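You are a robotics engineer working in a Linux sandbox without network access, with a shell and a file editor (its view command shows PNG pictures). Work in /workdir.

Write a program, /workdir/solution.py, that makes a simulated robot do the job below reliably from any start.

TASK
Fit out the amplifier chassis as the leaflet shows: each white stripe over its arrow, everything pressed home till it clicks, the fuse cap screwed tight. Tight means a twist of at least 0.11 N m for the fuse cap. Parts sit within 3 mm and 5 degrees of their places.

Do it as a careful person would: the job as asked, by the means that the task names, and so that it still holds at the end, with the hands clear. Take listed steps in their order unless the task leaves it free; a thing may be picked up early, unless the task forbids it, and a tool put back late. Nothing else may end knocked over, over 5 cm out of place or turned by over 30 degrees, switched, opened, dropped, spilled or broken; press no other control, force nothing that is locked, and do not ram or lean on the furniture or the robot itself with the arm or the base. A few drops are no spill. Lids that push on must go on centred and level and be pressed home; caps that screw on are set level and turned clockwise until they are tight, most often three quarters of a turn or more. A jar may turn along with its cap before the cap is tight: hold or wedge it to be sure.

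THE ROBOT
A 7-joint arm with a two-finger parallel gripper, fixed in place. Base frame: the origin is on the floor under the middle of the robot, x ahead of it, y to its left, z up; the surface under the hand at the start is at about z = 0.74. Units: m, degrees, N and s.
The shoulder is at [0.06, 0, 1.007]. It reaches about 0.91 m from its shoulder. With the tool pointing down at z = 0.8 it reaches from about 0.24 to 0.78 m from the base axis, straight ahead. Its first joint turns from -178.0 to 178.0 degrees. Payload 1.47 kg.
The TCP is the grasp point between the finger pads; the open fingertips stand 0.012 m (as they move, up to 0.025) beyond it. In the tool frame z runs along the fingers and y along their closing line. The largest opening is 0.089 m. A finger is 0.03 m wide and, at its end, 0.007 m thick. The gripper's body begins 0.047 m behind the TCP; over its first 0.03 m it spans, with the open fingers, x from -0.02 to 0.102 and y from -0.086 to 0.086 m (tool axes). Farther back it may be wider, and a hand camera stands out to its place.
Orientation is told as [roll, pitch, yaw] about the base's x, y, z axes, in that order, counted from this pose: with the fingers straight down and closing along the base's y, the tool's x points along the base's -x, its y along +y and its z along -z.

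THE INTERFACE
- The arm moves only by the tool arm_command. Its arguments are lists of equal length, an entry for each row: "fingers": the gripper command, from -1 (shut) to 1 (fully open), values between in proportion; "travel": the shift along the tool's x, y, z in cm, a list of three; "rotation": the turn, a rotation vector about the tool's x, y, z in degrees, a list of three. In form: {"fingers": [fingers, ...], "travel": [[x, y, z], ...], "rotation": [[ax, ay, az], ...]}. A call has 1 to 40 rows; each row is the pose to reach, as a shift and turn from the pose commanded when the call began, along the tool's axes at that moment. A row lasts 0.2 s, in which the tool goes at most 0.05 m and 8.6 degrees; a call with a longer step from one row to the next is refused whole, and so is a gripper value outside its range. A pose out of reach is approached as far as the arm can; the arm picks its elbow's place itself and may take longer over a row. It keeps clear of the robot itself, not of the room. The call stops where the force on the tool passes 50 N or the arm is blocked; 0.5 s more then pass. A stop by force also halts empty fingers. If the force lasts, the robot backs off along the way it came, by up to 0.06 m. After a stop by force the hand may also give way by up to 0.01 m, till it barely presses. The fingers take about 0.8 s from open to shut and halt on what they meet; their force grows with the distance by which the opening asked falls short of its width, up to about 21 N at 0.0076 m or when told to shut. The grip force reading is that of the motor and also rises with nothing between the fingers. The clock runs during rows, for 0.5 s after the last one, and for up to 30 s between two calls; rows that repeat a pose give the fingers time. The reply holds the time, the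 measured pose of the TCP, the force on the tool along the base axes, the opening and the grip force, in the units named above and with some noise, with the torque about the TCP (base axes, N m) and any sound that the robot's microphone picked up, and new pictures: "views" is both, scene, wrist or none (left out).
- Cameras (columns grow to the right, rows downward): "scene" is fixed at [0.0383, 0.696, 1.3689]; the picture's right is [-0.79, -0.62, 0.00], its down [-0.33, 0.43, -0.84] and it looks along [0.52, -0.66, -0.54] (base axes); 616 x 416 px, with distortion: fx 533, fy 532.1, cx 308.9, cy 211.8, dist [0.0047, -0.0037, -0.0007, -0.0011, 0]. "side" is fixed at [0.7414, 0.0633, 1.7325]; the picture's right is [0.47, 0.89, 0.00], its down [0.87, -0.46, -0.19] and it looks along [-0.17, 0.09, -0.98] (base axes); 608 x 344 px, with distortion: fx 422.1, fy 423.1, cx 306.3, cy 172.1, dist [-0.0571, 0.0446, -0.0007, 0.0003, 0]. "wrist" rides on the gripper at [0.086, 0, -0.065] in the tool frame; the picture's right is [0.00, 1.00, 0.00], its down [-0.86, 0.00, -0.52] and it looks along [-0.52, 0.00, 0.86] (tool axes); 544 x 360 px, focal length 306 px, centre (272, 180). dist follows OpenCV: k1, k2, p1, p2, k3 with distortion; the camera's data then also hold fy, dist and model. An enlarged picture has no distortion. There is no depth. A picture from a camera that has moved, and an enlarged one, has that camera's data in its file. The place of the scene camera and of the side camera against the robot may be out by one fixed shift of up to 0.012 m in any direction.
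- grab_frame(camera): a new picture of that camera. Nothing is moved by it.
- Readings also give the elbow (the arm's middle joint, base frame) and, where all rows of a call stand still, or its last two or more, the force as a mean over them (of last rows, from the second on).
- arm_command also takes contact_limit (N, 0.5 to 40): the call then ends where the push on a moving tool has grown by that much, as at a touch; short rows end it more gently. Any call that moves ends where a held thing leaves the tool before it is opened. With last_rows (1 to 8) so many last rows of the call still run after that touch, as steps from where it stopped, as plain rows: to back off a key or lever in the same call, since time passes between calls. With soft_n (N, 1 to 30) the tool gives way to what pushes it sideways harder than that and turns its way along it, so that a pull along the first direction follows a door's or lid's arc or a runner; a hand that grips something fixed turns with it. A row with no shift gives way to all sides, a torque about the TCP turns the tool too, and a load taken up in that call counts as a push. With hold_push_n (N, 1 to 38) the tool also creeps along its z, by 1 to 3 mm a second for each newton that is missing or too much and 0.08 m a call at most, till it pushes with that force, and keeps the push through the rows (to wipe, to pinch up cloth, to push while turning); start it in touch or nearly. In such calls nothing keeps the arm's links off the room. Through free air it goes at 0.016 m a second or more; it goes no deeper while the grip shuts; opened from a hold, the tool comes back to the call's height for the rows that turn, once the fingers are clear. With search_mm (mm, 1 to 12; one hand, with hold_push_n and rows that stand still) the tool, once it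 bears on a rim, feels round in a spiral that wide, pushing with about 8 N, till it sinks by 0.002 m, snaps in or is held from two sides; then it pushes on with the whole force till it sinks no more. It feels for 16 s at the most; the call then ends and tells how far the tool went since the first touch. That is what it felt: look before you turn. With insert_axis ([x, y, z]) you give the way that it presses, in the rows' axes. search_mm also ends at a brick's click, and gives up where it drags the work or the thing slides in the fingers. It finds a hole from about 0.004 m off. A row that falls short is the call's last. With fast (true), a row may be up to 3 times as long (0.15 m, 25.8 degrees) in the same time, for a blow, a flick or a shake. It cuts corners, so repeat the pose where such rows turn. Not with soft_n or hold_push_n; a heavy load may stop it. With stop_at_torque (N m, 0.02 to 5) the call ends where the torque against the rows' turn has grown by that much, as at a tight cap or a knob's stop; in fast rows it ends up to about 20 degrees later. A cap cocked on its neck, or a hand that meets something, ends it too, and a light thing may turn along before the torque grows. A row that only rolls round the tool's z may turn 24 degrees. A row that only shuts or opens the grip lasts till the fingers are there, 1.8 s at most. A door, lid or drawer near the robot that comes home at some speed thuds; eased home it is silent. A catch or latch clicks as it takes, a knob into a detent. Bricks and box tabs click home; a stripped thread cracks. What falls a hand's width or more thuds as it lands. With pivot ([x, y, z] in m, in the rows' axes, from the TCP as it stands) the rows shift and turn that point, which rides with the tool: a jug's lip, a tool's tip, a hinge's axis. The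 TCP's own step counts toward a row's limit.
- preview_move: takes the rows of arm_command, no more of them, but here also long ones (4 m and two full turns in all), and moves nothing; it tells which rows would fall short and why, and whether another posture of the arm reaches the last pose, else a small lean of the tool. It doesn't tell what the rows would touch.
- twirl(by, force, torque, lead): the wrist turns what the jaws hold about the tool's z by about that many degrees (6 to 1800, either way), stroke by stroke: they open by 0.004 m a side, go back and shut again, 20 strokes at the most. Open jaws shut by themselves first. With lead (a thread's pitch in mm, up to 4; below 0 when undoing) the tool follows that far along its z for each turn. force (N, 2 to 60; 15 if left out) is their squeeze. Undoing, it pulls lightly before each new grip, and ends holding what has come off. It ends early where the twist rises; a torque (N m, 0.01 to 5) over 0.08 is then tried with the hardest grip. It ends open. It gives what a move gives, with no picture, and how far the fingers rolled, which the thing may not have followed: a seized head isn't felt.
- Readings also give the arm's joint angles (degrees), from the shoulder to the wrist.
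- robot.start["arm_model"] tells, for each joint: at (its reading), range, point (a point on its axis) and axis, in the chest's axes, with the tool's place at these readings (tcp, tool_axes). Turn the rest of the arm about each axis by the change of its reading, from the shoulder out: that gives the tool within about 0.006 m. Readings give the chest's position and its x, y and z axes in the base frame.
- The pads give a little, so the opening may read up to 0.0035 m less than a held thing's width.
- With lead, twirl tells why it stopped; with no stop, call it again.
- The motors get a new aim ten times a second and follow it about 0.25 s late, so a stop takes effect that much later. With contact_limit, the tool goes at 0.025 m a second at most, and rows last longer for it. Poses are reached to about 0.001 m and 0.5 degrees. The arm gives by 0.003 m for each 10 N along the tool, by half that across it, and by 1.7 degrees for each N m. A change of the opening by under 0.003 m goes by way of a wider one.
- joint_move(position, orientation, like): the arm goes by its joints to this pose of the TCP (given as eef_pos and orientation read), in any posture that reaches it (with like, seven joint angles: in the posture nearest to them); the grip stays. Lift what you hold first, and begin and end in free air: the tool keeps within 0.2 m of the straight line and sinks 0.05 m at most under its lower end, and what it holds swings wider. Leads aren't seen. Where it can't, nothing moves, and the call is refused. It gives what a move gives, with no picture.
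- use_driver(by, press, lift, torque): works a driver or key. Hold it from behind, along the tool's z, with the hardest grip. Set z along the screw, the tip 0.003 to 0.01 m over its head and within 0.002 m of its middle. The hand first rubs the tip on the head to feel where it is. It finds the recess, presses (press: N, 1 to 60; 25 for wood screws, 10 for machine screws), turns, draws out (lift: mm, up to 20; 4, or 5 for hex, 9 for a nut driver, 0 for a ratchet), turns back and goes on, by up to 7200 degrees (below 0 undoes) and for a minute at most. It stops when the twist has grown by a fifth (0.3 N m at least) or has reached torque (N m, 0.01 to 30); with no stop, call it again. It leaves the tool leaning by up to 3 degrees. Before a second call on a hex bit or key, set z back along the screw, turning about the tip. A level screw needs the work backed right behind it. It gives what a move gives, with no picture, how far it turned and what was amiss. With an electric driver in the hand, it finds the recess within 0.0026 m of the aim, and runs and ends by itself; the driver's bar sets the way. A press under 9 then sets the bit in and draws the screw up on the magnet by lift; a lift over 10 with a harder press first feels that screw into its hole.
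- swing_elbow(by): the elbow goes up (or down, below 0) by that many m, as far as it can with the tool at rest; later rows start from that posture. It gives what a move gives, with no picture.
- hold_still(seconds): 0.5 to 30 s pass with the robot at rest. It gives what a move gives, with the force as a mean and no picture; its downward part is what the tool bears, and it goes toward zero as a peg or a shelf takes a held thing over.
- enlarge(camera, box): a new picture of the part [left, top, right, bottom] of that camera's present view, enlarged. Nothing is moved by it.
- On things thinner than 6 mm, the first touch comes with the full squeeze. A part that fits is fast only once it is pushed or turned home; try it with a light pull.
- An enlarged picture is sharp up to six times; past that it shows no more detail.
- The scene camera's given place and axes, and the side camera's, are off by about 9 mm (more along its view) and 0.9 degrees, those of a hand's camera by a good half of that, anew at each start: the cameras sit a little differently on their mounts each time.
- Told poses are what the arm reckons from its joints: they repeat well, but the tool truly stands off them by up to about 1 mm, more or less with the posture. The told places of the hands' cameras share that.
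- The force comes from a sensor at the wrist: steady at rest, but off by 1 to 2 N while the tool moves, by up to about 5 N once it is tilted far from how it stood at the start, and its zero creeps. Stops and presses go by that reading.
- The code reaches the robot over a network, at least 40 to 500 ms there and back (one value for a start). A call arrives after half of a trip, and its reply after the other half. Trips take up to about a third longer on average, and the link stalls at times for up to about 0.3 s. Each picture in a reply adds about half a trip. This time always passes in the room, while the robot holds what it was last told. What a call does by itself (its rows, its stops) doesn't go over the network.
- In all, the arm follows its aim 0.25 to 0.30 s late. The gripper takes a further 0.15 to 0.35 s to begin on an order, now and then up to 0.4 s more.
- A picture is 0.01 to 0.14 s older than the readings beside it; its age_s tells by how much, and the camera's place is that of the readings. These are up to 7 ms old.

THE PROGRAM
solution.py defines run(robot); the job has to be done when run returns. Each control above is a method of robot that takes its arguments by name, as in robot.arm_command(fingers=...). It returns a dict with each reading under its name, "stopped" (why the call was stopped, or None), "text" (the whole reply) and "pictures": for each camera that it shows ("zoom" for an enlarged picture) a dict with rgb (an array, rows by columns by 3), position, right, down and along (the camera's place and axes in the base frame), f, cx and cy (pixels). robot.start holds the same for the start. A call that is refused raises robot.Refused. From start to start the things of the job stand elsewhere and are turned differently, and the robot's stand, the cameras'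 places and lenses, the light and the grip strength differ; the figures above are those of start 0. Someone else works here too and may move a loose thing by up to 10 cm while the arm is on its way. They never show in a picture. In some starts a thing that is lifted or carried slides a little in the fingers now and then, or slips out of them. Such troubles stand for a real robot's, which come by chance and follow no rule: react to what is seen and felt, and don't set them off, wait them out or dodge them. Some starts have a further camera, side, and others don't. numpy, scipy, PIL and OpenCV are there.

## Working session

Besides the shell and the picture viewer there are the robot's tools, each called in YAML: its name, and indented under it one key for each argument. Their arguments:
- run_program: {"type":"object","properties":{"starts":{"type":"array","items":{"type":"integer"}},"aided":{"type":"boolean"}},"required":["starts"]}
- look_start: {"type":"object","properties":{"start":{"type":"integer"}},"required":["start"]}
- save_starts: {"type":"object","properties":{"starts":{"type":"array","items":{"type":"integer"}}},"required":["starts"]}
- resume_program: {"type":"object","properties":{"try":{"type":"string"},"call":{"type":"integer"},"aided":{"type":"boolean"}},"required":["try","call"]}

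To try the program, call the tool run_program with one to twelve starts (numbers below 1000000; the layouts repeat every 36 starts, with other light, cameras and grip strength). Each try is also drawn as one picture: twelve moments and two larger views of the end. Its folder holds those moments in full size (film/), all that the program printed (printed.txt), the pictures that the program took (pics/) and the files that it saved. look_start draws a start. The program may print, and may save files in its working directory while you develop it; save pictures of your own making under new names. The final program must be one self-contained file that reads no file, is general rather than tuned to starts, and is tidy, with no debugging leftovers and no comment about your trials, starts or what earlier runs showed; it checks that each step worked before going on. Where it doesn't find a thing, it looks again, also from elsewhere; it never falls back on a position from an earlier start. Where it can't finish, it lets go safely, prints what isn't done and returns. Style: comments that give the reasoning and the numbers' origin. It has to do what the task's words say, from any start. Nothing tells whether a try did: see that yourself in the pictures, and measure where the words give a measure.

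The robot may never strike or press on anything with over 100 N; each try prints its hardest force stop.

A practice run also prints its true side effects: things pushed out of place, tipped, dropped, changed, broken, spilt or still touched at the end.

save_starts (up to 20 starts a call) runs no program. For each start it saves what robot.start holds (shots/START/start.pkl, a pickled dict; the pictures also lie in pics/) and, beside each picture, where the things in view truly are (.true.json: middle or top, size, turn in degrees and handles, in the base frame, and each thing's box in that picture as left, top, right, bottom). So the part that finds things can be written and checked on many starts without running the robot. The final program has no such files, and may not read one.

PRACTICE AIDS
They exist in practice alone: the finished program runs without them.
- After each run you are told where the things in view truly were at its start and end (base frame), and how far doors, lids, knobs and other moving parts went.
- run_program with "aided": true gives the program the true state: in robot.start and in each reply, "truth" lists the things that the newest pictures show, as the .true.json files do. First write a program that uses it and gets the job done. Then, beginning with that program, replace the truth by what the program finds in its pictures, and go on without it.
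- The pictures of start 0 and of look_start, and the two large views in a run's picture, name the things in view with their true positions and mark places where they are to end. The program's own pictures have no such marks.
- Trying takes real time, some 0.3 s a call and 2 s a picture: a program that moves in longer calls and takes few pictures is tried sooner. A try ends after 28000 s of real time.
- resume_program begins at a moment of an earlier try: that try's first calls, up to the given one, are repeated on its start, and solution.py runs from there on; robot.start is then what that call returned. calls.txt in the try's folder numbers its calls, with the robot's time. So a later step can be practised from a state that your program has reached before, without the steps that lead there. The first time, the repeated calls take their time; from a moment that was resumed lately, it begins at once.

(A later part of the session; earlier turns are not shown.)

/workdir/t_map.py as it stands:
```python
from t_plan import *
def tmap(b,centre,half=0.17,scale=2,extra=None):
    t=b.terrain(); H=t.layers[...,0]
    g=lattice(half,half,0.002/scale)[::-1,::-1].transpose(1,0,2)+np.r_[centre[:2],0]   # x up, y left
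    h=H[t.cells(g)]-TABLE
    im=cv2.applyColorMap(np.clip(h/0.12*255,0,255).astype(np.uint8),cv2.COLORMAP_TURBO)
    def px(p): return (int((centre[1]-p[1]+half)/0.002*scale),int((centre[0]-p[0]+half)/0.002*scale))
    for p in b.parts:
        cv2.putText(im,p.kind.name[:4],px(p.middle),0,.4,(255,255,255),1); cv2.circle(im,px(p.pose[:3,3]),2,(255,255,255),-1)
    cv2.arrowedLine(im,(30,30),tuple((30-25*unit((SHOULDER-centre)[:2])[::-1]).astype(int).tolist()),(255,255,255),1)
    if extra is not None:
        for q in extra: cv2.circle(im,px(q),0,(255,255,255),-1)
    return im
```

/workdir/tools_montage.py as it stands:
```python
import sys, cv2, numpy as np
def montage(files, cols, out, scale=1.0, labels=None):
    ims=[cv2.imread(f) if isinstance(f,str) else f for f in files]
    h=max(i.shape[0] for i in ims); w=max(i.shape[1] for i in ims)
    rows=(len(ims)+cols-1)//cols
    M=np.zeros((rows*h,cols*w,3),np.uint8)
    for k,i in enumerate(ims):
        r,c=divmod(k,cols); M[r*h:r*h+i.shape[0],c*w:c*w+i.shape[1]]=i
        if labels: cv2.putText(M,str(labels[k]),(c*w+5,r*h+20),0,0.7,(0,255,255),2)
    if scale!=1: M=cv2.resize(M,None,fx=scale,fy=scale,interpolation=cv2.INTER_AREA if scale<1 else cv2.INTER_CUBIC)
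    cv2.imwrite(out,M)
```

```bash
cd /workdir && sed -n 215,420p src/h_job.py; cat exp/drag.py exp/dbg.py t_hard.py
```

```text
                onward = np.minimum(onward, 10)
                offers.append((hole, 3 + (onward if part.aligned else onward.mean() * every)))
        if not kind.keyed and kind is not FUSE:
            offers += [(spot, 7 * every) for spot in self.bench.spots(kind, planner.terrain, lying=False)]
        if not part.upright:
            spots = self.bench.spots(kind, planner.terrain, lying=True)
            offers += zip(spots, 9 + planner.onward_lying(kind, [place for place, _ in offers], spots))
        return offers

    def select(self, kind):
        """Of the parts of this kind that are not fitted yet, the one that is easiest to pick up."""
        parts = [part for part in self.bench.parts if part.kind is kind and not part.fitted]
        if not parts:
            raise Lost(f"no {kind.name} was found")
        return min(parts, key=lambda part: np.r_[self.planner(part).picks(part)[1], 99][0] - 3 * part.upright - 200 * part.pressed)

    # ------------------------------------------------------------ handling

    def check_grip(self):
        if self.held and self.arm.width < self.held.kind.width / 2:
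            name, self.held = self.held.kind.name, None
            raise Lost(f"the {name} slipped out of the fingers")

    def approach(self, part, hold, opening):
        """Brings the open fingers round a part, after a last look from just above it."""
        arm, kind, hover = self.arm, part.kind, hover_over(part.kind)
        arm.opening = opening
        self.go(raised(part.pose @ hold, hover))
        view = self.view(part.middle, 0.55 * kind.length + 0.015, part)
        # One picture can tell where it is on the table, but no more than that.
        level = np.where(abs(part.pose[2, :3]) < 0.75, 1.5, 0.1)
        where, share = fit_part([view], kind, part.pose, (*level, 0.1, 0.1, 0.01), (4, 3, 2, 1.5, 1))
        if share < 0.18:
            self.duds.append(part.pose @ hold)
            raise Lost(f"the {kind.name} has moved")
        part.pose, tool = where, where @ hold
        arm.move(raised(tool, hover))
        arm.move(tool, 0.1, contact_limit=5)
        # A touch in the last millimetres is the table's, which the fingertips almost reach round a thin part.
        if norm(arm.pose[:3, 3] - tool[:3, 3]) > 0.0025:
            self.duds.append(tool)
            arm.move(raised(arm.pose, hover), 0.3)
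            raise Setback(f"the fingers met something on the way to the {kind.name}")
        if not arm.stopped and norm(arm.pose[:3, 3] - tool[:3, 3]) > 0.0007:
            arm.move(tool)

    def withdraw(self, opening):
        self.held = None
        self.arm.set_opening(opening)
        self.arm.move(raised(self.arm.pose, HOVER), 0.25)

    def nudge(self, part):
        """Turns or slides a lying part to where it can be picked up."""
        _, start, opening, travel, where = self.planner(part).best_nudge(part, self.planner())
        if start is None:
            raise Lost(f"there is no way to move the {part.kind.name}")
        self.approach(part, inv(part.pose) @ start, opening)
        self.arm.set_opening(0)
        self.arm.move(pose(travel) @ self.arm.pose, 0.08, contact_limit=6)
        self.withdraw(self.arm.width + RELEASE)
        self.duds.append(start)
        part.pose = where

    def pick(self, part, hold, opening):
        arm, kind = self.arm, part.kind
        self.approach(part, hold, opening)
        arm.set_opening(0)
        # Glass is up to 3 mm thinner than the base, and the pads give by up to 3.5 mm.
        if not -min(0.007, kind.radius) < arm.width - kind.width < 0.003:
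            self.duds.append(arm.pose)
            self.withdraw(opening)
            raise Setback(f"the fingers did not close on the {kind.name}")
        # The pads centre it between them and turn its axis into their plane.
        along_x, _, axis, foot = (inv(arm.pose) @ part.pose)[:3].T
        self.held, self.grip, part.pressed = part, frame(foot * (1, 0, 1), axis * (1, 0, 1), along_x), False
        arm.move(raised(arm.pose, HOVER), 0.15)
        self.check_grip()

    def feel_in(self, tool, place):
        """Lowers the held part into a place, trying round about if it lands on the rim. Tells whether it went in.

        The part may have slid down in the fingers, so a touch is judged against the rim as it was last felt.
        """
        arm, sunk, socket = self.arm, place.entry / 2, place.name == "socket"
        # Pins find their way from 2 mm off, the other parts from about 1 mm.
        offsets = list(apply(spin(bearing(tool[:3, 1]) - 90), PROBES * (0.0022 if self.held.kind.keyed else 0.0014)))
        arm.clicked, rim, before = False, place.entry, offsets[0]
        arm.move(raised(tool, rim + 0.004), 0.1, contact_limit=4)
        while True:
            offset = offsets.pop(0)
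            arm.move(pose(offset - 0.005 * UP) @ tool, 0.03, contact_limit=6 if socket else 4)
            self.check_grip()
            height = arm.pose[2, 3] - tool[2, 3]
            if not socket and (height < rim - sunk or place.name == "mat"):
                return bool(arm.stopped)
            if height < rim - sunk and not arm.clicked:
                # The sockets click at under 6 N; at about 10 N the part starts to slide in the fingers.
                arm.move(raised(arm.pose, -0.012), 0.02, contact_limit=10)
            if height > rim + sunk and before is not offset:
                offsets.insert(0, before)
            if arm.clicked or not offsets:
                return arm.clicked
            rim, before = max(height, place.entry), offset
            # The joints have play, so each try is aimed after a move down, like the one that follows.
            above = pose(offsets[0] + (height + place.entry + 0.004) * UP) @ tool
            arm.move(above, 0.12, via=[raised(arm.pose, place.entry + 0.008), raised(above, 0.004)], contact_limit=12)

    def put(self, place, goal):
        """Sets the held part down at a pose and lets go; in a socket it is pressed till it clicks."""
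        arm, part = self.arm, self.held
        self.go(raised(goal @ inv(self.grip), place.hover))
        view = self.view()
        view.hide(apply(arm.pose @ self.grip, part.kind.skin(0.01)))
        tool = pose(self.sight(place, view)) @ goal @ inv(self.grip)
        arm.move(raised(tool, place.hover))
        if not self.feel_in(tool, place):
            self.duds.append(tool)
            arm.move(raised(tool, place.hover), 0.2, via=[raised(arm.pose, place.entry)])
            raise Setback(f"the {part.kind.name} did not go into the {place.name}")
        part.pose, part.pressed = goal, place.name not in ("hole", "mat")
        self.withdraw(part.kind.width + RELEASE)

    def carry(self, part, seat):
        """Moves a part one stage nearer home. If the place will not take it, the next best one has to."""
        planner = self.planner(part)
        picks, offers = planner.picks(part), self.offers(part, seat, planner)
        _, pick, place, goal = planner.best_move(part.kind, picks, offers)
        if place is None:
            return self.nudge(part)
        offers.append((Place("mat", part.pose, 0.004), 20 + ONE_SPIN))
        self.pick(part, picks[0][pick], picks[2][pick])
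        for _ in range(5):
            try:
                return self.put(place, goal)
            except Setback as setback:
                if not self.held:
                    raise
                print(setback)
            # What has kept it out of one hole is likely to keep it out of the other holes of that stand too.
            offers = [(other, further) for other, further in offers if other is not place
                      and not (other.name == place.name == "hole" and norm((other.pose - place.pose)[:3, 3]) < 0.2)]
            in_hand = (inv(self.grip)[None], np.zeros(1), None, np.zeros(1))
            _, _, place, goal = planner.best_move(part.kind, in_hand, offers)
            if place is None:
                break
        # Nothing else is left but to lower it till it rests on something, so that it does not fall.
        self.arm.move(raised(self.arm.pose, TABLE - self.arm.pose[2, 3]), 0.05, contact_limit=4)
        self.withdraw(part.kind.width + RELEASE)
        raise Lost(f"there was no place for the {part.kind.name}")

    def tighten(self, cap):
        """Screws the cap down from straight above. 0.15 N m leaves a margin over the 0.11 N m that is asked for."""
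        holds, _, openings, leans = self.planner(cap).picks(cap)
        if not len(holds):
            raise Setback("the fuse cap cannot be reached")
        best = abs(leans).argmin()
        self.approach(cap, holds[best], openings[best])
        for _ in range(4):
            self.arm.note(self.robot.twirl(by=720, torque=0.15, lead=1.1))
            tight = "rose to the torque" in self.arm.text
            if tight:
                break
        self.arm.opening = self.arm.width
        self.arm.move(raised(self.arm.pose, HOVER), 0.25)
        if not tight:
            raise Setback("the fuse cap did not get tight")

    def is_home(self, part, seat):
        error = inv(seat.pose) @ part.pose
        turned = abs(bearing(error[:3, 0])) if part.kind.keyed and part.aligned else 0
        return part.pressed and norm(error[:3, 3]) < 0.005 and turned < 3.5

    def do(self, step):
        kind, part, lost, self.duds = step[0], None, False, []
        for _ in range(16):
            try:
                self.untwist()
                if lost:
                    self.survey()
                    part, lost = None, False
                seat, part = self.bench.seat(step), part or self.select(kind)
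                self.locate(part)
                if self.is_home(part, seat):
                    if kind is CAP:
                        self.tighten(part)
                    part.fitted = True
                    return
                self.carry(part, seat)
            except Setback as setback:
                print(setback)
                lost = isinstance(setback, Lost)
        raise Setback(f"the {kind.name} could not be fitted")


def run(robot):
    fitter, done = Fitter(robot), 0
    try:
        fitter.first_survey()
        for step in STEPS:
            fitter.do(step)
            done += 1
    except Setback as setback:
        print(f"{setback}. Not fitted:", ", ".join(step[0].name for step in STEPS[done:]))

def run(robot):
    f=Fitter(robot); arm=f.arm; b=f.bench
    T=robot.start['truth']; c=[t for t in T if t['name']=='amplifier chassis'][0]
    b.chassis=pose((*c['centre'][:2],TABLE))@spin(c['yaw'])@pose((0,.009,0))
    f.unfold()
    top=b.chassis@pose((.02,.044,.102))
    pl=f.planner()
    tools=np.array([top@spin(a)@pose((0,0,-.008))@HAND_DOWN for a in (0,180)])
    cs=pl.effort(raised(tools,.03),FULL_OPENING); print(cs); tool=tools[cs.argmin()]
    f.go(raised(tool,.06)); arm.picture(); arm.move(tool,.1,contact_limit=5); print(arm.stopped)
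    arm.set_opening(0); print('width',arm.width,arm.force); arm.picture()
    for k in range(8):
        arm.move(pose(-.004*b.chassis[:3,1])@arm.pose,.03,contact_limit=30); print(((arm.pose-tool)[:3,3]@b.chassis[:3,:3]*1e3).round(1),(arm.force@b.chassis[:3,:3]).round(1),arm.stopped,round(arm.width,4))
        if arm.stopped: break
    arm.set_opening(FULL_OPENING); arm.move(raised(arm.pose,.08),.3); arm.picture()


# ======== debug wrapper (development only)
import pickle,time,traceback
np.set_printoptions(precision=1,suppress=True,linewidth=200)
_N={FUSE:'fuse',CAP:'fuse cap',CAPACITOR:'capacitor can',SHORT:'short valve',TALL:'tall valve',RECTIFIER:'rectifier valve',SHIELD:'valve shield'}
class _D: tool=None; maxfail=7; truth=[]; clock=0; n=0; pics=0; f=None; log=open('log.txt','w'); short=[]; last=None
_T0=time.time()
def L(*a):
    _D.log.write('%4d %4.0f p%d '%(_D.n,_D.clock,_D.pics)+('[%.0f %.0f] '%(time.time()-_T0,time.process_time()) if str(a[0]).startswith(('==','stock')) else '')+' '.join(str(x) for x in a)+'\n'); _D.log.flush()
class _Robot:
    def __init__(s,r): s.r=r; s.start=r.start; s.Refused=r.Refused
    def __getattr__(s,name):
        def call(**k):
            res=getattr(s.r,name)(**k); _D.n+=1
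            if res.get('pictures'):
                _D.pics+=1; _D.truth=res.get('truth') or []; _D.last=res
            _D.clock=res.get('clock',_D.clock)
            extra=[t for t in re.split(r' \| |\n',res['text']) if ':' not in t or t.startswith(('heard','stopped','strokes','fingers rolled')) or 'short' in t]
            extra=[t[:110] for t in extra if 'changed by as much' not in t]
            if name not in('grab_frame','enlarge') and (extra and extra!=['heard: snap'] or name!='arm_command'): L('  ',name,extra,res.get('joint angles'))
            return res
        return call
def err(kind,where,keyed=False):
    G=[t for t in _D.truth if t['name']==_N.get(kind) and 'centre' in t]
    if not G: return ''
    g=min(G,key=lambda t:norm(kind.middle(where)-t['centre']))
    s='err%s tilt %.1f/%s'%((kind.middle(where)-g['centre'])*1e3,tilt_of(where),g.get('tilt'))
    if g.get('tilt',0)>45: s+=' dir %.1f'%((bearing(where[:3,2])-g['yaw'])%180-90)
    elif keyed: s+=' stripe %.1f'%wrap(bearing(where[:3,0])-g['yaw']+90)
    return s
def _wrap(cls,name,after=None,before=None):
    old=getattr(cls,name)
    def new(self,*a,**k):
        if before: before(self,*a,**k)
        try: r=old(self,*a,**k)
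        except Setback as e:
            if not hasattr(e,'seen'): e.seen=1; L('!!',name,e); _D.short.append('%d:%s'%(_D.n,e))
            if len(_D.short)>_D.maxfail: raise SystemError('abort')
            raise
        if after: after(self,r,*a,**k)
        return r
    setattr(cls,name,new)
_ex=examine; _scores=[]; _fp=fit_part
def fit_part(views,kind,guess,*a):
    r=_fp(views,kind,guess,*a); _D.fit=(r[1],guess,r[0]); return r
def examine(views,kind,guess,doubt):
    r=_ex(views,kind,guess,doubt); _scores.append(r[0]); return r
def sc():
    s='sc '+' '.join('%.2f'%x for x in _scores[:2])+(' ..%.2f'%max(_scores[2:]) if len(_scores)>2 else ''); _scores.clear(); return s
def dump(f,name):
    b=f.bench
    pickle.dump(dict(chassis=b.chassis,stands=[(k is FUSE_STAND,w) for k,w in b.stands],parts=[(_N[p.kind],p.pose,p.aligned,p.pressed,p.fitted) for p in b.parts],clutter=b.clutter.astype(np.float32),clearings=b.clearings,mount=f.mount,balance=f.balance,held=b.parts.index(f.held) if f.held else None,grip=f.grip,pose=f.arm.pose),open(name,'wb'))
def _stock(b,r,views):
    _scores.clear(); L('stock',[(p.kind.name[:6],int(tilt_of(p.pose))) for p in b.parts if not p.fitted],'missing',[k.name for k in b.missing()],len(b.stands))
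_wrap(Bench,'take_stock',_stock)
def _do(f,step): dump(f,'state%d.pkl'%_D.n); L('== step',step[0].name)
_wrap(Fitter,'do',before=_do)
_wrap(Fitter,'locate',lambda f,r,p:L('locate',p.kind.name,sc(),err(p.kind,p.pose,p.kind.keyed),'aligned' if p.aligned else '',(p.middle*1e3).round()),lambda f,p:_scores.clear())
_wrap(Fitter,'approach',lambda f,r,p,h,o:L('approach share %.2f'%_D.fit[0],((_D.fit[2]-_D.fit[1])[:3,3]*1e3),err(p.kind,p.pose),'open %.0f'%((o-p.kind.width)*1e3),'miss',(f.arm.pose[:3,3]-(p.pose@h)[:3,3])*1e3,f.arm.joints),lambda f,*a:_scores.clear())
_wrap(Fitter,'pick',lambda f,r,*a:L('picked w %.1f'%(f.arm.width*1e3)))
def _g1(f,*a):
    h=f.held; L('held',err(h.kind,f.arm.pose@f.grip,h.kind.keyed and h.aligned))
_wrap(Fitter,'sight',before=_g1)
_wrap(Arm,'by_joints',lambda a,r,g:L('by_joints',r,a.joints))
_wrap(Fitter,'sight',lambda f,r,*a:L('sight',r*1e3,'%.2f'%_D.fit[0] if a[0].name=='hole' else ''))
def _f0(f,tool,place): _D.n0=_D.n; _D.tool=tool
_wrap(Arm,'move',lambda a,r,goal,*x,**k:k.get('contact_limit',12)!=12 and _D.tool is not None and L('    probe aim',(goal[:2,3]-_D.tool[:2,3])*1e3,'at',(a.pose[:3,3]-_D.tool[:3,3])*1e3,'F',a.force,'stop' if a.stopped else '','click' if a.clicked else ''))
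_wrap(Fitter,'withdraw',before=lambda *a:setattr(_D,'tool',None))
_wrap(Fitter,'feel_in',lambda f,r,tool,place:L('feel',place.name,r,'probes',(_D.n-_D.n0)/2),_f0)
_wrap(Planner,'best_move',lambda s,r,kind,picks,offers:L('plan',*(['%.1f pick %.1f lean %d'%(r[0],picks[1][r[1]],picks[3][r[1]]),r[2].name,(r[3][:3,3]*1e3).round()] if r[2] else ['NONE',len(picks[0])])))
_wrap(Fitter,'is_home',lambda f,r,p,seat:p.pressed and L('home',r,(inv(seat.pose)@p.pose)[:3,3]*1e3,'turn %.1f'%bearing((inv(seat.pose)@p.pose)[:3,0])))
_wrap(Planner,'best_nudge',lambda s,r,p,b:L('nudge %.1f'%r[0],*([] if r[1] is None else ['open %.0f by %.0f turn %.0f lean %.0f'%(r[2]*1e3,norm(r[3])*1e3,wrap(bearing(r[4][:3,2])-bearing(p.pose[:3,2])),180-tilt_of(r[1]))])))
for _n in ('nudge','go','put','carry','tighten','first_survey'): _wrap(Fitter,_n)
_rs=read_stripe
def read_stripe(view,kind,where):
    r=_rs(view,kind,where)
    if not hasattr(view,'said'): view.said=1; L('   stripe %.1f c%.2f facing %.0f'%(*r,bearing(apply(inv(where),view.eye))))
    return r
_run=run
def run(robot):
    global print
    print=lambda *a:None
    t0=time.process_time()
    try: _run(_Robot(robot))
    except SystemError: L('aborted')
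    except Exception: L(traceback.format_exc()); _D.short.append(traceback.format_exc()[-300:])
    import builtins; builtins.print('calls',_D.n,'pics',_D.pics,'cpu %.0f'%(time.process_time()-t0),_D.short[:8])
from t_map import *
def load_state(run,n=10**6):
    st=state(run,n); f=Fitter(R(truth.start(0))); b=f.bench
    b.chassis=st['chassis']; b.stands=[(FUSE_STAND if k else PLAIN_STAND,w) for k,w in st['stands']]
    for nm,P,al,pr,fi in st['parts']:
        p=Part(KINDS[nm],P); p.aligned,p.pressed,p.fitted=al,pr,fi; b.parts.append(p)
    b.clutter=st['clutter'].astype(float); b.clearings=st['clearings']; return f
HARD={737:(TALL,(.508,.46)),751:(TALL,(.8,.391)),745:(CAPACITOR,(.903,.204)),749:(CAPACITOR,(.341,-.695))}
def hard(s,n=10**6):
    f=load_state('022_start%d'%s,n); k,xy=HARD[s]
    return f,min((p for p in f.bench.parts if p.kind is k),key=lambda p:norm(p.middle[:2]-xy))
```

```bash
cd /workdir && cat src/c_view.py src/d_relief.py
```

```text
# ---------------------------------------------------------------- pictures

class View:
    """A picture with its camera. Pixels that show the robot's own fingers are marked unknown (NaN)."""

    def __init__(self, picture, mount=np.eye(4), balance=(0, 1), opening=None):
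        self.told = np.eye(4)
        self.told[:3] = np.column_stack([picture[key] for key in ("right", "down", "along", "position")])
        self.pose = self.told @ mount
        self.focal = picture["f"]
        self.centre = np.array([picture["cx"], picture["cy"]]) - 0.5
        self.rgb = picture["rgb"].astype(np.float32)
        # What lies below the floor is unknown too: the end of a part that is sunk in a hole.
        self.balance, self.tones, self.floor = balance, None, 0.0
        for low, high in [] if opening is None else finger_boxes(opening):
            # The allowance is for the camera's uncertain seat; the pads' inner faces get less of it.
            box = corners(np.subtract(low, (0.003, 0.0015, 0.003)), np.add(high, (0.003, 0.0015, 0.003)))
            self.hide(apply(self.told @ inv(CAMERA), box))

    def hide(self, points):
        """Marks all that lies behind a convex body as unknown."""
        mask = np.zeros(self.rgb.shape[:2], np.uint8)
        cv2.fillConvexPoly(mask, cv2.convexHull(self.project(points).round().astype(np.int32)), 1)
        self.rgb[mask > 0], self.tones = np.nan, None

    @property
    def eye(self):
        return self.pose[:3, 3]

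    def project(self, points):
        local = (points - self.eye) @ self.pose[:3, :3]
        return self.centre + self.focal * local[..., :2] / np.maximum(local[..., 2:], 0.01)

    def rays(self, pixels):
        """The rays through these pixels, each of unit depth."""
        flat = (pixels - self.centre) / self.focal
        return flat @ self.pose[:3, :2].T + self.pose[:3, 2]

    def at(self, points, image=None):
        """What the picture, or a layer made from it, shows at these points of the room."""
        return sample(self.rgb if image is None else image, np.where(points[..., 2:] > self.floor, self.project(points), -9))

    def sees(self, point, margin=0.0):
        return np.isfinite(self.at(point + circle(margin, 0, 6))).all()


def sample(image, pixels):
    flat = np.clip(pixels.reshape(-1, 2), -9, 9000).astype(np.float32)
    # OpenCV takes no more than 32767 places in a row, so they are folded into rows of 1024.
    folded = np.resize(flat, (len(flat) // 1024 + 1, 1024, 2))
    values = cv2.remap(image, folded, None, cv2.INTER_LINEAR, borderValue=(np.nan,) * 4)
    return values.reshape((-1,) + image.shape[2:])[:len(flat)].reshape(pixels.shape[:-1] + image.shape[2:])


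def known_mean(values, weights=1.0, axis=0, doubt=1e-6):
    """The weighted mean of the known values; doubt is the weight of an extra zero."""
    weights = np.isfinite(values) * weights
    return (np.nan_to_num(values) * weights).sum(axis) / (weights.sum(axis) + doubt)


def peaks(score, apart, count):
    """Rows and columns of the highest local maxima."""
    top = np.argwhere((score == ndimage.maximum_filter(score, apart)) & (score > 0))
    return top[np.argsort(-score[tuple(top.T)])[:count]]


# ---------------------------------------------------------------- the chassis

def socket_face(points):
    """Brightness of a socket's top, in its own frame: eight pin holes and the keyed middle hole on white."""
    def outside(centre, radius):
        return ramp(norm(points[..., :2] - centre[:2], axis=-1), radius - 0.0004, radius + 0.0004)

    face = outside(np.zeros(2), 0.0043) * outside(np.array([0, -0.0042]), 0.0013)
    for pin in 0.0087 * heading(22.5 + 45 * np.arange(8)):
        face = face * outside(pin, 0.0014)
    return face.astype(np.float32)


def spot_chassis(view):
    """The chassis pose that best explains a picture's white discs, and how well (0 to 1).

    The picture is laid flat at the height of the sockets, so only the true chassis has their pattern at
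    its true size; the drawings on the leaflet do not.
    """
    step = 0.003
    grid = lattice(0.6, 0.9, step) + (0.4, 0, TABLE + SOCKET_TOP)
    light = np.log(view.at(grid).mean(-1) + 10)
    radius = norm(lattice(0.027, 0.027, step), axis=-1)

    def ring(inner, outer):
        kernel = ((radius >= inner) & (radius <= outer)).astype(np.float32)
        blind = cv2.filter2D(np.isnan(light).astype(np.float32), -1, kernel) > 0.5
        return np.where(blind, np.nan, cv2.filter2D(np.nan_to_num(light), -1, kernel / kernel.sum()))

    face = ring(0.006, 0.015)
    disc = np.nan_to_num(ramp(face - ring(0.020, 0.027), 0.1, 0.55) * ramp(face - ring(0, 0.0035), -0.1, 0.1))
    disc = cv2.dilate(disc.astype(np.float32), np.ones((2, 2))) * 0.5 + disc * 0.5
    found = grid[tuple(peaks(disc, 7, 40).T)]
    best = (0.0, np.eye(4))
    # Any two discs may be any two sockets; the other four then say whether that is so.
    for a, b in itertools.permutations(found, 2):
        for p, q in itertools.combinations(SOCKETS, 2):
            if abs(norm(b - a) - norm(q - p)) < 0.008:
                guess = pose((a + b) / 2) @ spin(bearing(b - a) - bearing(q - p)) @ pose(-(p + q) / 2)
                score = known_mean(sample(disc, (apply(guess, SOCKETS) - grid[0, 0])[:, :2] / step), doubt=0.01)
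                best = best_of([best, (score, guess)])
    return best


def sight_socket(view, socket, reach):
    """The pixel at which an empty socket's middle is seen, within reach of its expected pose; or None."""
    step, half = 0.0004, 0.0128
    patch = view.at(apply(socket, lattice(half + reach, half + reach, step))).mean(-1)
    if np.isnan(patch).mean() > 0.2:
        return None
    inner = lattice(half, half, step)
    mask = (norm(inner, axis=-1) < half + 0.002).astype(np.float32)
    fit = np.nan_to_num(cv2.matchTemplate(np.nan_to_num(patch), socket_face(inner), cv2.TM_CCOEFF_NORMED, mask=mask),
                        posinf=0, neginf=0)
    i, j = np.unravel_index(fit.argmax(), fit.shape)
    if fit[i, j] < 0.65 or not 0 < min(i, j) <= max(i, j) < len(fit) - 1:
        return None
    shift = np.array([j + vertex(*fit[i, j - 1:j + 2]), i + vertex(*fit[i - 1:i + 2, j])]) - len(fit) // 2
    return view.project(apply(socket, np.r_[shift * step, 0]))


def calibrate(views, chassis):
    """The chassis pose and the hand camera's true seat, from the sockets as seen from several sides.

    Returns them with the number of sightings that agree to half a millimetre.
    """
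    mount, agreed = np.eye(4), 0
    for reach in (0.016, 0.003):
        seen = [(view, socket, sight_socket(view, chassis @ pose(socket), reach))
                for view in views for socket in SOCKETS]
        seen = [entry for entry in seen if entry[2] is not None]
        if len(seen) < 8:
            break

        def misfit(x):
            for view in views:
                view.pose = view.told @ pose(x[3:6] / 1000, x[6:])
            moved = chassis @ pose((*x[:2] / 1000, 0), x[2] * UP)
            errors = [(view.project(apply(moved, socket)) - pixel) / view.focal * norm(view.eye - moved[:3, 3])
                      for view, socket, pixel in seen]
            # In mm. Weak ties keep the camera's seat near what is told of it.
            return np.r_[np.ravel(errors) * 1000, x[3:6] * 0.02, x[6:] * 0.1]

        fit = least_squares(misfit, np.r_[np.zeros(3), mount[:3, 3] * 1000, turn_of(mount)], loss="soft_l1", f_scale=0.3)
        agreed = int((norm(misfit(fit.x)[:-6].reshape(-1, 2), axis=1) < 0.5).sum())
        chassis = chassis @ pose((*fit.x[:2] / 1000, 0), fit.x[2] * UP)
        mount = pose(fit.x[3:6] / 1000, fit.x[6:])
    return chassis, mount, agreed


# ---------------------------------------------------------------- everything on the table

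def relief(views):
    """Points on whatever rises above the table, by stereo between neighbouring pictures taken from above.

    Only edges and print give points; that is enough to keep the hand away from the things that bear them.
    """
    grains = []
    for view in views:
        # Contrast is evened out locally, because the arm's shadow falls elsewhere in each picture.
        light = cv2.resize(tones(view)[..., 0], None, fx=0.5, fy=0.5, interpolation=cv2.INTER_AREA)
        detail = light - cv2.GaussianBlur(light, (7, 7), 2)
        grains.append(np.nan_to_num(detail / np.sqrt(cv2.blur(detail**2, (3, 3)) + 0.03**2), nan=9))
    size = grains[0].shape[::-1]
    edge = corners((0, 0), size).astype(np.float32)
    # Depths from the floor to 0.15 m under the camera, in steps of under a pixel between next neighbours.
    steps = np.arange(120)
    nearness = np.interp(steps, steps[[0, -1]], (1 / 1.25, 1 / 0.15))
    clouds = []
    for view, grain in zip(views, grains):
        support = np.zeros((len(steps),) + grain.shape, np.float32)
        for i in np.argsort([norm(view.eye - other.eye) for other in views])[1:6]:
            seen = (views[i].project(view.eye + view.rays(2 * edge + 0.5) / nearness[:, None, None]) - 0.5) / 2
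            for layer, there in zip(support, seen.astype(np.float32)):
                warped = cv2.warpPerspective(grains[i], cv2.getPerspectiveTransform(there, edge), size, borderValue=9)
                # A neighbour that disagrees counts for nothing, since the point may be hidden from it.
                layer += np.maximum(0.7 - cv2.blur((warped - grain)**2, (5, 5)), 0)
        best = support.argmax(0).clip(1, len(steps) - 2)
        before, at, after = (np.take_along_axis(support, best[None] + k, 0)[0] for k in (-1, 0, 1))
        rival = (support * (abs(steps[:, None, None] - best) > 3)).max(0)
        sure = (at > 0.8) & (at > rival + 0.35) & (abs(grain) > 0.5) & (grain < 9)
        depth = 1 / np.interp(best + vertex(before, at, after), steps, nearness)
        points = view.eye + view.rays(2 * np.argwhere(sure)[:, ::-1] + 0.5) * depth[sure][:, None]
        # Leads and cloth lie lower than this, and so do most errors of points on the table itself.
        clouds.append(points[points[:, 2] > TABLE + 0.012])
    # A point counts if two more pictures give one within 6 mm of it.
    points = np.vstack(clouds)
    votes = sum(KDTree(cloud).query(points, distance_upper_bound=0.006)[0] < 1 for cloud in clouds)
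    points = points[votes >= 3]
    # Stereo puts a halo round things. A point at which the pictures show the bare mat is part of that.
    return points[colour_map(views, points, "mat") < 0.3]


def find_stands(views, region):
    """The two stands, each as its kind and pose."""
    step = norm(region[0, 1] - region[0, 0])
    places = region + (TABLE + STAND_TOP) * UP
    wood = colour_map(views, places, "wood")
    spots = lattice(0.16, 0.16, step)
    scores = []
    # The floor has the colour of wood too, so there must be none right round the stand.
    for angle in range(0, 180, 3):
        beyond = (abs(apply(spin(-angle), spots)[..., :2]) - STAND_HALF).max(-1)
        inside, outside = beyond < 0, (beyond > 0.004) & (beyond < 0.02)
        scores.append(cv2.filter2D(wood, -1, inside / inside.sum() - outside / outside.sum()))
    score, angle = np.max(scores, 0), 3 * np.argmax(scores, 0)
    stands = []
    for peak in map(tuple, peaks(score - 0.3, int(0.1 / step), 4)):
        near, fits = views_of(views, places[peak], 8), []
        for kind, turn in ((PLAIN_STAND, 0), (FUSE_STAND, 0), (FUSE_STAND, 180)):
            guess = pose(places[peak], (angle[peak] + turn) * UP)
            where, share = fit_part(near, kind, guess, (5, 5, 0.1, 0.01, 0.01, 3))
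            fits.append((share * score[peak], kind, where))
        stands.append(best_of(fits))
    return [(kind, where) for share, kind, where in sorted(stands, key=lambda entry: -entry[0])[:2] if share > 0.15]


def leaflet(points):
    """Points all over the leaflet, an A3 card that leans at 60 degrees; its top lies beyond the survey's sight."""
    points = points[points[:, 2] > TABLE + 0.07][::3]
    best = points[:0]
    for slope in pose(TABLE * UP) @ spin(np.arange(360)) @ pose(turn=(0, -60, 0)):
        # The slope's x runs up the card, so the points on the card share their z.
        local = apply(inv(slope), points)
        layer = np.bincount((local[:, 2] / 0.008 + 400).astype(int), minlength=1).argmax()
        on = local[abs(local[:, 2] / 0.008 + 399.5 - layer) < 0.7]
        if len(on) > max(len(best), 60):
            best, card = on, slope
    if not len(best):
        return best
    (left, right), depth = np.percentile(best[:, 1], (1, 99)), np.median(best[:, 2])
    # Its upper part is added, from 0.1 m up the card to a little beyond its edges.
    middle = (0.21 - depth / np.tan(np.radians(60)), (left + right) / 2, depth)
    return apply(card, lattice(0.11, (right - left) / 2 + 0.01, 0.003).reshape(-1, 3) + middle)
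```

```bash
cd /workdir && cat src/d_part.py; cat t_map.py dev.py; cat px; ls runs | tail -30
```

```text
# ---------------------------------------------------------------- finding parts

def tones(view):
    """Brightness, greenness and warmth of each pixel, as logarithms, so that shade changes only the first."""
    if view.tones is None:
        red, green, blue = np.log(view.rgb + 6).transpose(2, 0, 1)
        plain = np.dstack([cv2.GaussianBlur((red + green + blue) / 3, (3, 3), 0.6),
                           cv2.GaussianBlur(green - (red + blue) / 2, (5, 5), 1.0),
                           cv2.GaussianBlur(red - blue, (5, 5), 1.0)])
        view.tones = ((plain - view.balance[0]) * view.balance[1]).astype(np.float32)
    return view.tones


def outline(view, kind, where, spacing):
    """Points along the part's visible edges, in its own frame, with their normals in the picture."""
    points, normals = [], []
    scale = view.focal / norm(view.eye - kind.middle(where))
    for shape in kind.shapes:
        pixels = view.project(apply(where, shape))
        loop = cv2.convexHull(pixels.astype(np.float32), returnPoints=False)[:, 0]
        loop = np.r_[loop, loop[0]]
        sides = np.diff(pixels[loop], axis=0)
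        way = np.r_[0, np.cumsum(norm(sides, axis=1))]
        stops = np.arange(0, way[-1], spacing * scale)
        points.append(np.column_stack([np.interp(stops, way, column) for column in shape[loop].T]))
        normals.append(unit(sides[np.searchsorted(way, stops, "right") - 1] @ [[0, -1], [1, 0]]))
    points, normals = np.vstack(points), np.vstack(normals)
    # An edge is hidden where the line from it to the camera runs through the part itself.
    sight = points + np.multiply.outer(np.geomspace(0.001, 0.08, 14), unit(apply(inv(where), view.eye) - points))
    hidden = (norm(sight[..., :2], axis=-1) < kind.radius_at(sight[..., 2]) - 0.0005).any(0)
    return points[~hidden], normals[~hidden]


def nearest_edges(view, points, normals, reach):
    """For each point of the room: the nearest clear edge along its normal, and how clear it is (0 to 1, or NaN)."""
    pixels = view.project(points)
    span = max(reach * view.focal / norm(view.eye - points.mean(0)), 2.0)
    offsets = np.linspace(-span, span, 2 * int(min(span, 10)) + 5)
    line = pixels[:, None] + offsets[:, None] * normals[:, None]
    across, along = normals[:, None] * max(0.8, span / 10), normals[:, None] @ [[0, -1], [1, 0]]
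    change = sum(sample(tones(view), line + across + k * along) - sample(tones(view), line - across + k * along)
                 for k in (-1.5, 0, 1.5)) / 3
    # Hue counts for more than brightness, since shadows have edges too.
    contrast = norm(change * (1, 3, 1), axis=-1)
    seen = np.isfinite(contrast[:, len(offsets) // 2]) & (points[:, 2] > view.floor)
    contrast = np.nan_to_num(contrast, nan=9.0)
    before, at, after = contrast[:, :-2], contrast[:, 1:-1], contrast[:, 2:]
    clear = np.where((at >= before) & (at > after) & (at < 9), at**2 / (at**2 + 0.12**2), 0)
    best = (clear * np.exp(-0.7 * (offsets[1:-1] / span)**2)).argmax(1)
    pick = np.arange(len(points)), best
    shift = offsets[best + 1] + vertex(before[pick], at[pick], after[pick]) * (offsets[1] - offsets[0])
    return pixels + shift[:, None] * normals, np.where(seen, clear[pick], np.nan)


def fit_part(views, kind, guess, doubt, reaches=(6, 4, 3, 2, 1.5, 1)):
    """Pulls the part's outline onto the edges in the pictures. Returns the pose and the share of outline found.

    doubt: how far the guess may be off along its x, y, z (mm) and about them (degrees).
    reaches: how far to look for edges in each round (mm); for a thin part, less.
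    """
    centre = pose(kind.length / 2 * UP)

    def placed(x):
        return guess @ centre @ pose(x[..., :3] / 1000, x[..., 3:]) @ inv(centre)

    x, share = np.zeros(6), 0.0
    for reach in np.multiply(reaches, min(1, kind.radius / 0.006)) if views else ():
        nudged = placed(x + np.eye(7, 6, -1) * 0.1)
        slopes, errors, clear, grain = [], [], [], []
        for view in views:
            points, normals = outline(view, kind, nudged[0], min(0.0025, kind.radius / 3))
            room = apply(nudged, points)
            edges, strength = nearest_edges(view, room[0], normals, reach / 1000)
            millimetres = norm(view.eye - room[0], axis=1) / view.focal * 1000
            gaps = ((edges - view.project(room)) * normals).sum(-1) * millimetres
            slopes.append((gaps[0] - gaps[1:]).T / 0.1)
            errors.append(gaps[0])
            clear.append(strength)
            grain.append(0.25 + 0.6 * millimetres)
        slopes, errors, clear, grain = map(np.concatenate, (slopes, errors, clear, grain))
        step = np.zeros(6)
        for _ in range(5):
            # Neighbouring points share their errors, so each counts as if it were good to 2 mm only.
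            weights = np.nan_to_num(clear) / (1 + ((errors - slopes @ step) / (0.4 * grain + reach / 5))**2) / 2**2
            prior = 1 / np.square(doubt)
            step = np.linalg.solve(slopes.T * weights @ slopes + np.diag(prior), slopes.T * weights @ errors - prior * x)
        x = x + step
        share = known_mean(clear * ramp(abs(errors - slopes @ step) / grain, 1.7, 0.8), doubt=5)
    return placed(x), float(share)


def colour_balance(views, chassis):
    """The offset and gain that make tones the same in any light.

    Afterwards the green mat, which is most of what lies round the chassis, has no greenness and no warmth,
    the white sockets have a brightness of 1, and the black transformers a greenness of -0.11.
    """
    def shown(points):
        values = np.vstack([view.at(apply(chassis, points).reshape(-1, 3), tones(view)) for view in views])
        return values[np.isfinite(values).all(1)]

    around = shown(lattice(0.24, 0.2, 0.01))
    mat = np.median(around, 0)
    for spread in (4, 2, 1, 1):
        mat = np.median(around[norm((around - mat) / (0.3, 0.04, 0.08), axis=1) < spread], 0)
    white = np.median(shown(SOCKETS[:, None] + circle(0.0135, 0, 8)), 0)
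    tops = [lattice(0.015, 0.006, 0.003) + (np.add(low, high) / 2 + high[2] / 2 * UP) for low, high in CHASSIS_BOXES[2:4]]
    black = np.median(shown(np.array(tops)), 0)
    return np.array([(white[0] - 1, mat[1], mat[2]), (1, 0.11 / np.clip(mat[1] - black[1], 0.05, 0.16), 1)])


def is_colour(values, colour):
    """How well tones fit a colour (0 to 1; NaN where unknown)."""
    low, high = np.array(COLOURS[colour], np.float32).T
    beyond = np.maximum(low - values, values - high) / np.float32((0.3, 0.05, 0.15))
    return np.clip(1 - beyond, 0, 1).prod(-1)


def colour_map(views, places, colour):
    """How much of this colour the pictures agree on at these places; steep lines of sight count most."""
    shown = [is_colour(view.at(places, tones(view)), colour) for view in views]
    steep = [unit(view.eye - places)[..., 2]**8 for view in views]
    return known_mean(np.array(shown), np.array(steep), doubt=0.05).astype(np.float32)


def likeness(views, kind, feet, axes):
    """For each of many poses: how well the part's colours show there, and stop at its edges (0 to 1)."""
    sides = [(colour, outline) for colour, outline in kind.bands if colour in COLOURS]
    shown, weights = [], []
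    for view in views:
        sight = unit(view.eye - feet - axes * kind.length / 2)
        end_on = (sight * axes).sum(-1)
        facing = unit(sight - end_on[:, None] * axes)
        across = np.cross(axes, facing)

        def share(colour, spots):
            points = [feet + z * axes + x * facing + y * across for z, x, y in spots]
            return is_colour(view.at(np.array(points), tones(view)), colour).mean(0)

        scores, areas = [], []
        for colour, outline in sides:
            (low, radius), high = outline[0], outline[-1, 0]
            heights = np.linspace(low, high, 9)[[1, 4, 7]]
            inside = share(colour, [(z, 0.75 * radius, y * radius) for z in heights for y in (-0.65, 0.65)])
            outside = share(colour, [(z, 0, y * radius) for z in heights[::2] for y in (-1.35, 1.35)])
            scores.append(inside * (1 - 0.6 * outside))
            # A band seen nearly end on is a sliver or hidden; black is hard to tell in a part's own shade.
            areas.append(ramp(abs(end_on), 0.98, 0.6 if colour == "black" else 0.85))
        # A second circle on top is a hole, which shows another colour.
        rim = circle(kind.radius, kind.length if kind.discs else kind.length - 0.005, 8)[:, [2, 0, 1]]
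        inside = share(kind.top, rim * (1, 0.68, 0.68))
        outside = share(kind.top, rim[2:7] * (1, 1.35, 1.35))
        if len(kind.discs) > 1:
            outside = np.maximum(outside, share(kind.top, rim[:1] * (1, 0, 0)))
        shown.append(scores + [inside * (1 - 0.6 * outside)])
        weights.append(areas + [ramp(end_on, 0.5, 0.9)])
    shown, weights = np.array(shown), np.array(weights)
    # Every feature that can be seen has to be there: a geometric mean.
    evidence = np.minimum((weights * np.isfinite(shown)).sum(0), 1.5)
    return np.exp(known_mean(np.log(known_mean(shown, weights) + 0.03), evidence)) * ramp(evidence.sum(0), 0, 1)


def views_of(views, point, count):
    """Pictures that show a point from nearby and from sides as different as may be."""
    near = [view for view in views if view.sees(point, 0.035)] or [view for view in views if view.sees(point)]
    near = sorted(near, key=lambda view: norm(view.eye - point))[:2 * count]
    picked = near[:1]
    while len(picked) < min(count, len(near)):
        picked.append(max(near, key=lambda view: min(norm(view.eye - other.eye) for other in picked)))
    return picked


def pose_doubt(tilt):
    """How far a resting part may be from a first guess; its frame has x up if it lies, z up if it stands."""
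    return (4, 4, 3, 3, 3, 0.01) if tilt < 5 else (3, 4, 4, 12, 4, 0.01) if abs(tilt - 90) < 5 else (6, 6, 6, 12, 12, 0.01)


def search(views, kind, region, rests, allowed):
    """Likely poses of a part, as (score, pose).

    region: a level grid of places. rests: the (tilt, surface height) pairs to try. allowed: a test of a point.
    Patches of the part's colours give places; colours give the direction; edges give the pose and the verdict.
    """
    step = norm(region[0, 1] - region[0, 0])
    guesses = []
    for tilt, surface in rests:
        upright = tilt % 180 == 0
        marks = [(colour, outline[:, 0].mean()) for colour, outline in kind.bands if colour in COLOURS]
        marks = [(kind.top, kind.length - 0.002)] + marks[:1] if upright else marks[-2:]
        lean = np.radians(tilt)
        axes = heading(np.arange(0, 1 if upright else 360, 12)) * np.sin(lean) + UP * np.cos(lean)
        shifts = lattice(0.4 * kind.radius, 0.4 * kind.radius, kind.radius * (0.1 if upright else 0.2)).reshape(-1, 1, 3)
        for colour, height in marks:
            places = region + (surface + kind.foot_height(tilt) + height * np.cos(lean)) * UP
            patch = colour_map(views, places, colour)
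            patch = (cv2.GaussianBlur(patch, None, 0.5 * kind.radius / step)
                     - 0.8 * cv2.GaussianBlur(patch, None, 1.3 * kind.radius / step))
            for place in list(filter(allowed, places[tuple(peaks(patch - 0.02, 5, 300).T)]))[:25]:
                near = views_of(views, place, 6)
                feet = (place + shifts - height * axes).reshape(-1, 3)
                tried = np.tile(axes, (len(shifts), 1))
                if near:
                    score = likeness(near, kind, feet, tried)
                    guesses.append((score.max(), frame(feet[score.argmax()], tried[score.argmax()], (0.01, 0, 1)), tilt))
    found = []
    for score, guess, tilt in sorted(guesses, key=lambda entry: -entry[0]):
        if score > 0.2 and len(found) < 20 and all(norm(guess[:3, 3] - where[:3, 3]) > 0.003 for _, where in found):
            near = views_of(views, kind.middle(guess), 6)
            # A second round lets a fit that has started off badly go on from where it got to.
            found.append(examine(near, kind, examine(near, kind, guess, pose_doubt(tilt))[1], pose_doubt(tilt)))
    return found


def examine(views, kind, guess, doubt):
    """Fits a part to pictures, and scores the outcome by edges and colours together (0 to 1)."""
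    if not views:
        return 0.0, guess
    where, edges = fit_part(views, kind, guess, doubt)
    return edges * np.sqrt(likeness(views, kind, where[None, :3, 3], where[None, :3, 2])[0]), where


def read_stripe(view, kind, where):
    """The angle about the part's axis at which its stripe shows, and how clearly (0 for not at all)."""
    # Centring the part on its outline in this very picture keeps the camera's errors out of the angle.
    where, _ = fit_part([view], kind, where, (1, 1, 0.5, 0.5, 0.5, 0.01), (1.5, 1))
    eye = apply(inv(where), view.eye) - kind.stripe.mean() * UP
    # The stripe is 3 mm (10 degrees) wide and stands 0.8 mm proud; it is read at half that height.
    angles = bearing(eye) + np.arange(-80, 80.1, 0.5)
    places = (kind.radius + 0.0004) * heading(angles) + np.multiply.outer(np.linspace(*kind.stripe, 9), UP)[:, None]
    white = np.log(view.at(apply(where, places)).min(-1) + 10)
    white = np.median(ndimage.uniform_filter1d(np.nan_to_num(white, nan=9), 5), 0)
    # Unlike a highlight, it has a sharp edge on both sides.
    rise, fall = white[16:-16] - white[:-32], white[16:-16] - white[32:]
    ridge = np.minimum(rise, fall) * (white[16:-16] < 6)
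    middle = ridge.argmax()
    around = slice(middle, middle + 33)
    level = np.clip((white[around] - max(white[middle], white[middle + 32])) / max(ridge[middle], 0.01), 0.3, 0.7) - 0.3
    angle = (angles[around] * level).sum() / (level.sum() + 1e-9)
    return angle, ridge[middle] * ramp(norm(eye[:2]) / norm(eye), 0.1, 0.3)
from t_plan import *
def tmap(b,centre,half=0.17,scale=2,extra=None):
    t=b.terrain(); H=t.layers[...,0]
    g=lattice(half,half,0.002/scale)[::-1,::-1].transpose(1,0,2)+np.r_[centre[:2],0]   # x up, y left
    h=H[t.cells(g)]-TABLE
    im=cv2.applyColorMap(np.clip(h/0.12*255,0,255).astype(np.uint8),cv2.COLORMAP_TURBO)
    def px(p): return (int((centre[1]-p[1]+half)/0.002*scale),int((centre[0]-p[0]+half)/0.002*scale))
    for p in b.parts:
        cv2.putText(im,p.kind.name[:4],px(p.middle),0,.4,(255,255,255),1); cv2.circle(im,px(p.pose[:3,3]),2,(255,255,255),-1)
    cv2.arrowedLine(im,(30,30),tuple((30-25*unit((SHOULDER-centre)[:2])[::-1]).astype(int).tolist()),(255,255,255),1)
    if extra is not None:
        for q in extra: cv2.circle(im,px(q),0,(255,255,255),-1)
    return im
import glob,pickle,sys,os,time,json,importlib
import numpy as np,cv2
np.set_printoptions(precision=4,suppress=True,linewidth=200)
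src=''.join(open(f).read() for f in sorted(glob.glob('/workdir/src/*.py')))
open('/workdir/sol.py','w').write(src)
from sol import *
import sol,truth
from tools_montage import montage
RUNS={int(d.split('start')[1]):d for d in sorted(glob.glob('/workdir/runs/009_*')+glob.glob('/workdir/runs/01[01]_*')) if os.path.exists(d+'/cal2.pkl')}
def load(d,pat,mount=np.eye(4),bal=(0,1)):
    out=[]
    for f in sorted(glob.glob(f'{d}/{pat}.pkl')):
        k=pickle.load(open(f,'rb')); v=View(k['pic'],mount,bal,k['width']); v.name=os.path.basename(f)[:-4]; v.truth=k['truth'] or []; v.T=k['T']; v.q=k['q']; out.append(v)
    return out
def alltruth(views):
    T={}
    for v in views:
        for t in v.truth:
            if 'centre' in t: T[(t['name'],round(t['centre'][0],2),round(t['centre'][1],2))]=t
    return list(T.values())
def bgr(v,g=0.7): return (255*(np.nan_to_num(v.rgb,nan=0)[:,:,::-1]/255)**g).astype(np.uint8).copy()
KINDS={'fuse':FUSE,'fuse cap':CAP,'capacitor can':CAPACITOR,'short valve':SHORT,'tall valve':TALL,'rectifier valve':RECTIFIER,'valve shield':SHIELD}
def drawpart(im,v,kind,P,col=(0,0,255),s=1):
    pts,_=outline(v,kind,P,0.002)
    for u in v.project(apply(P,pts)): cv2.circle(im,tuple((((u+.5)*s-.5)*16).astype(int).tolist()),10,col,-1,cv2.LINE_AA,4)
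    return im
RUNS2={int(d.split('start')[1]):d for d in sorted(glob.glob('/workdir/runs/015_*'))}
def prep(d):
    """views (calibrated, balanced), chassis, truth list"""
    f='/workdir/tmp/prep_%s.pkl'%os.path.basename(d)
    if not os.path.exists(f):
        V=load(d,'s??'); C=load(d,'cal?')
        ch=max((spot_chassis(v) for v in V[len(V)//2-1:len(V)//2+2]+[V[len(V)//6]]),key=lambda e:e[0])[1]
        ch,X,n=calibrate(V+C,ch); pickle.dump((ch,X,colour_balance(V+C,ch)),open(f,'wb'))
    ch,X,bal=pickle.load(open(f,'rb')); V=load(d,'s??',X,bal)
    return V,ch,alltruth(V)
def pic(run,k):
    """k-th picture (1-based, as pN in log.txt) of a run"""
    fs=[f for f in sorted(glob.glob(f'/workdir/runs/{run}/pics/*.png'),key=lambda f:int(os.path.basename(f).split('_')[0])) if not os.path.basename(f).startswith('000')]
    f=fs[k-1]; j=json.load(open(f[:-3]+'json')); j['rgb']=cv2.imread(f)[:,:,::-1].copy(); return j
def state(run,n=None):
    fs=sorted(glob.glob(f'/workdir/runs/{run}/state*.pkl'),key=lambda f:int(f.split('state')[-1][:-4]))
    return pickle.load(open(fs[0] if n is None else [f for f in fs if int(f.split('state')[-1][:-4])<=n][-1],'rb'))
def vw(run,k,opening=None):
    st=state(run); return View(pic(run,k),st['mount'],st['balance'],opening)
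def show(ims,cols=2,scale=1,out='/workdir/tmp/m.png'):
    ims=[cv2.resize(bgr(i) if isinstance(i,View) else i,None,fx=scale,fy=scale,interpolation=cv2.INTER_AREA) for i in ims]
    h=max(i.shape[0] for i in ims); w=max(i.shape[1] for i in ims); M=np.zeros((h*((len(ims)-1)//cols+1),w*cols,3),np.uint8)
    for k,i in enumerate(ims): M[k//cols*h:k//cols*h+i.shape[0],k%cols*w:k%cols*w+i.shape[1]]=i
    cv2.imwrite(out,M)
def rundir(s): return os.path.basename(sorted(glob.glob('/workdir/runs/*_start%d'%s))[-1])
def survey_views(s,first=1,run=None):
    run=run or rundir(s); st=state(run)
    return [View(pic(run,k),st['mount'],st['balance'],FULL_OPENING) for k in range(first,first+(21 if run<"020" else 27))],st
#!/bin/bash
# run a scratch script given on stdin from /workdir
cd /workdir; cat > /workdir/_x.py; OMP_NUM_THREADS=1 OPENBLAS_NUM_THREADS=1 python /workdir/_x.py "$@"
019_start373
019_start374
019_start375
019_start383
020_start732
020_start733
020_start735
020_start736
020_start737
020_start738
020_start739
020_start740
020_start741
020_start742
020_start744
020_start747
021_start736
022_start731
022_start737
022_start745
022_start746
022_start748
022_start749
022_start750
022_start751
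022_start752
022_start753
022_start754
022_start755
023_start737
```

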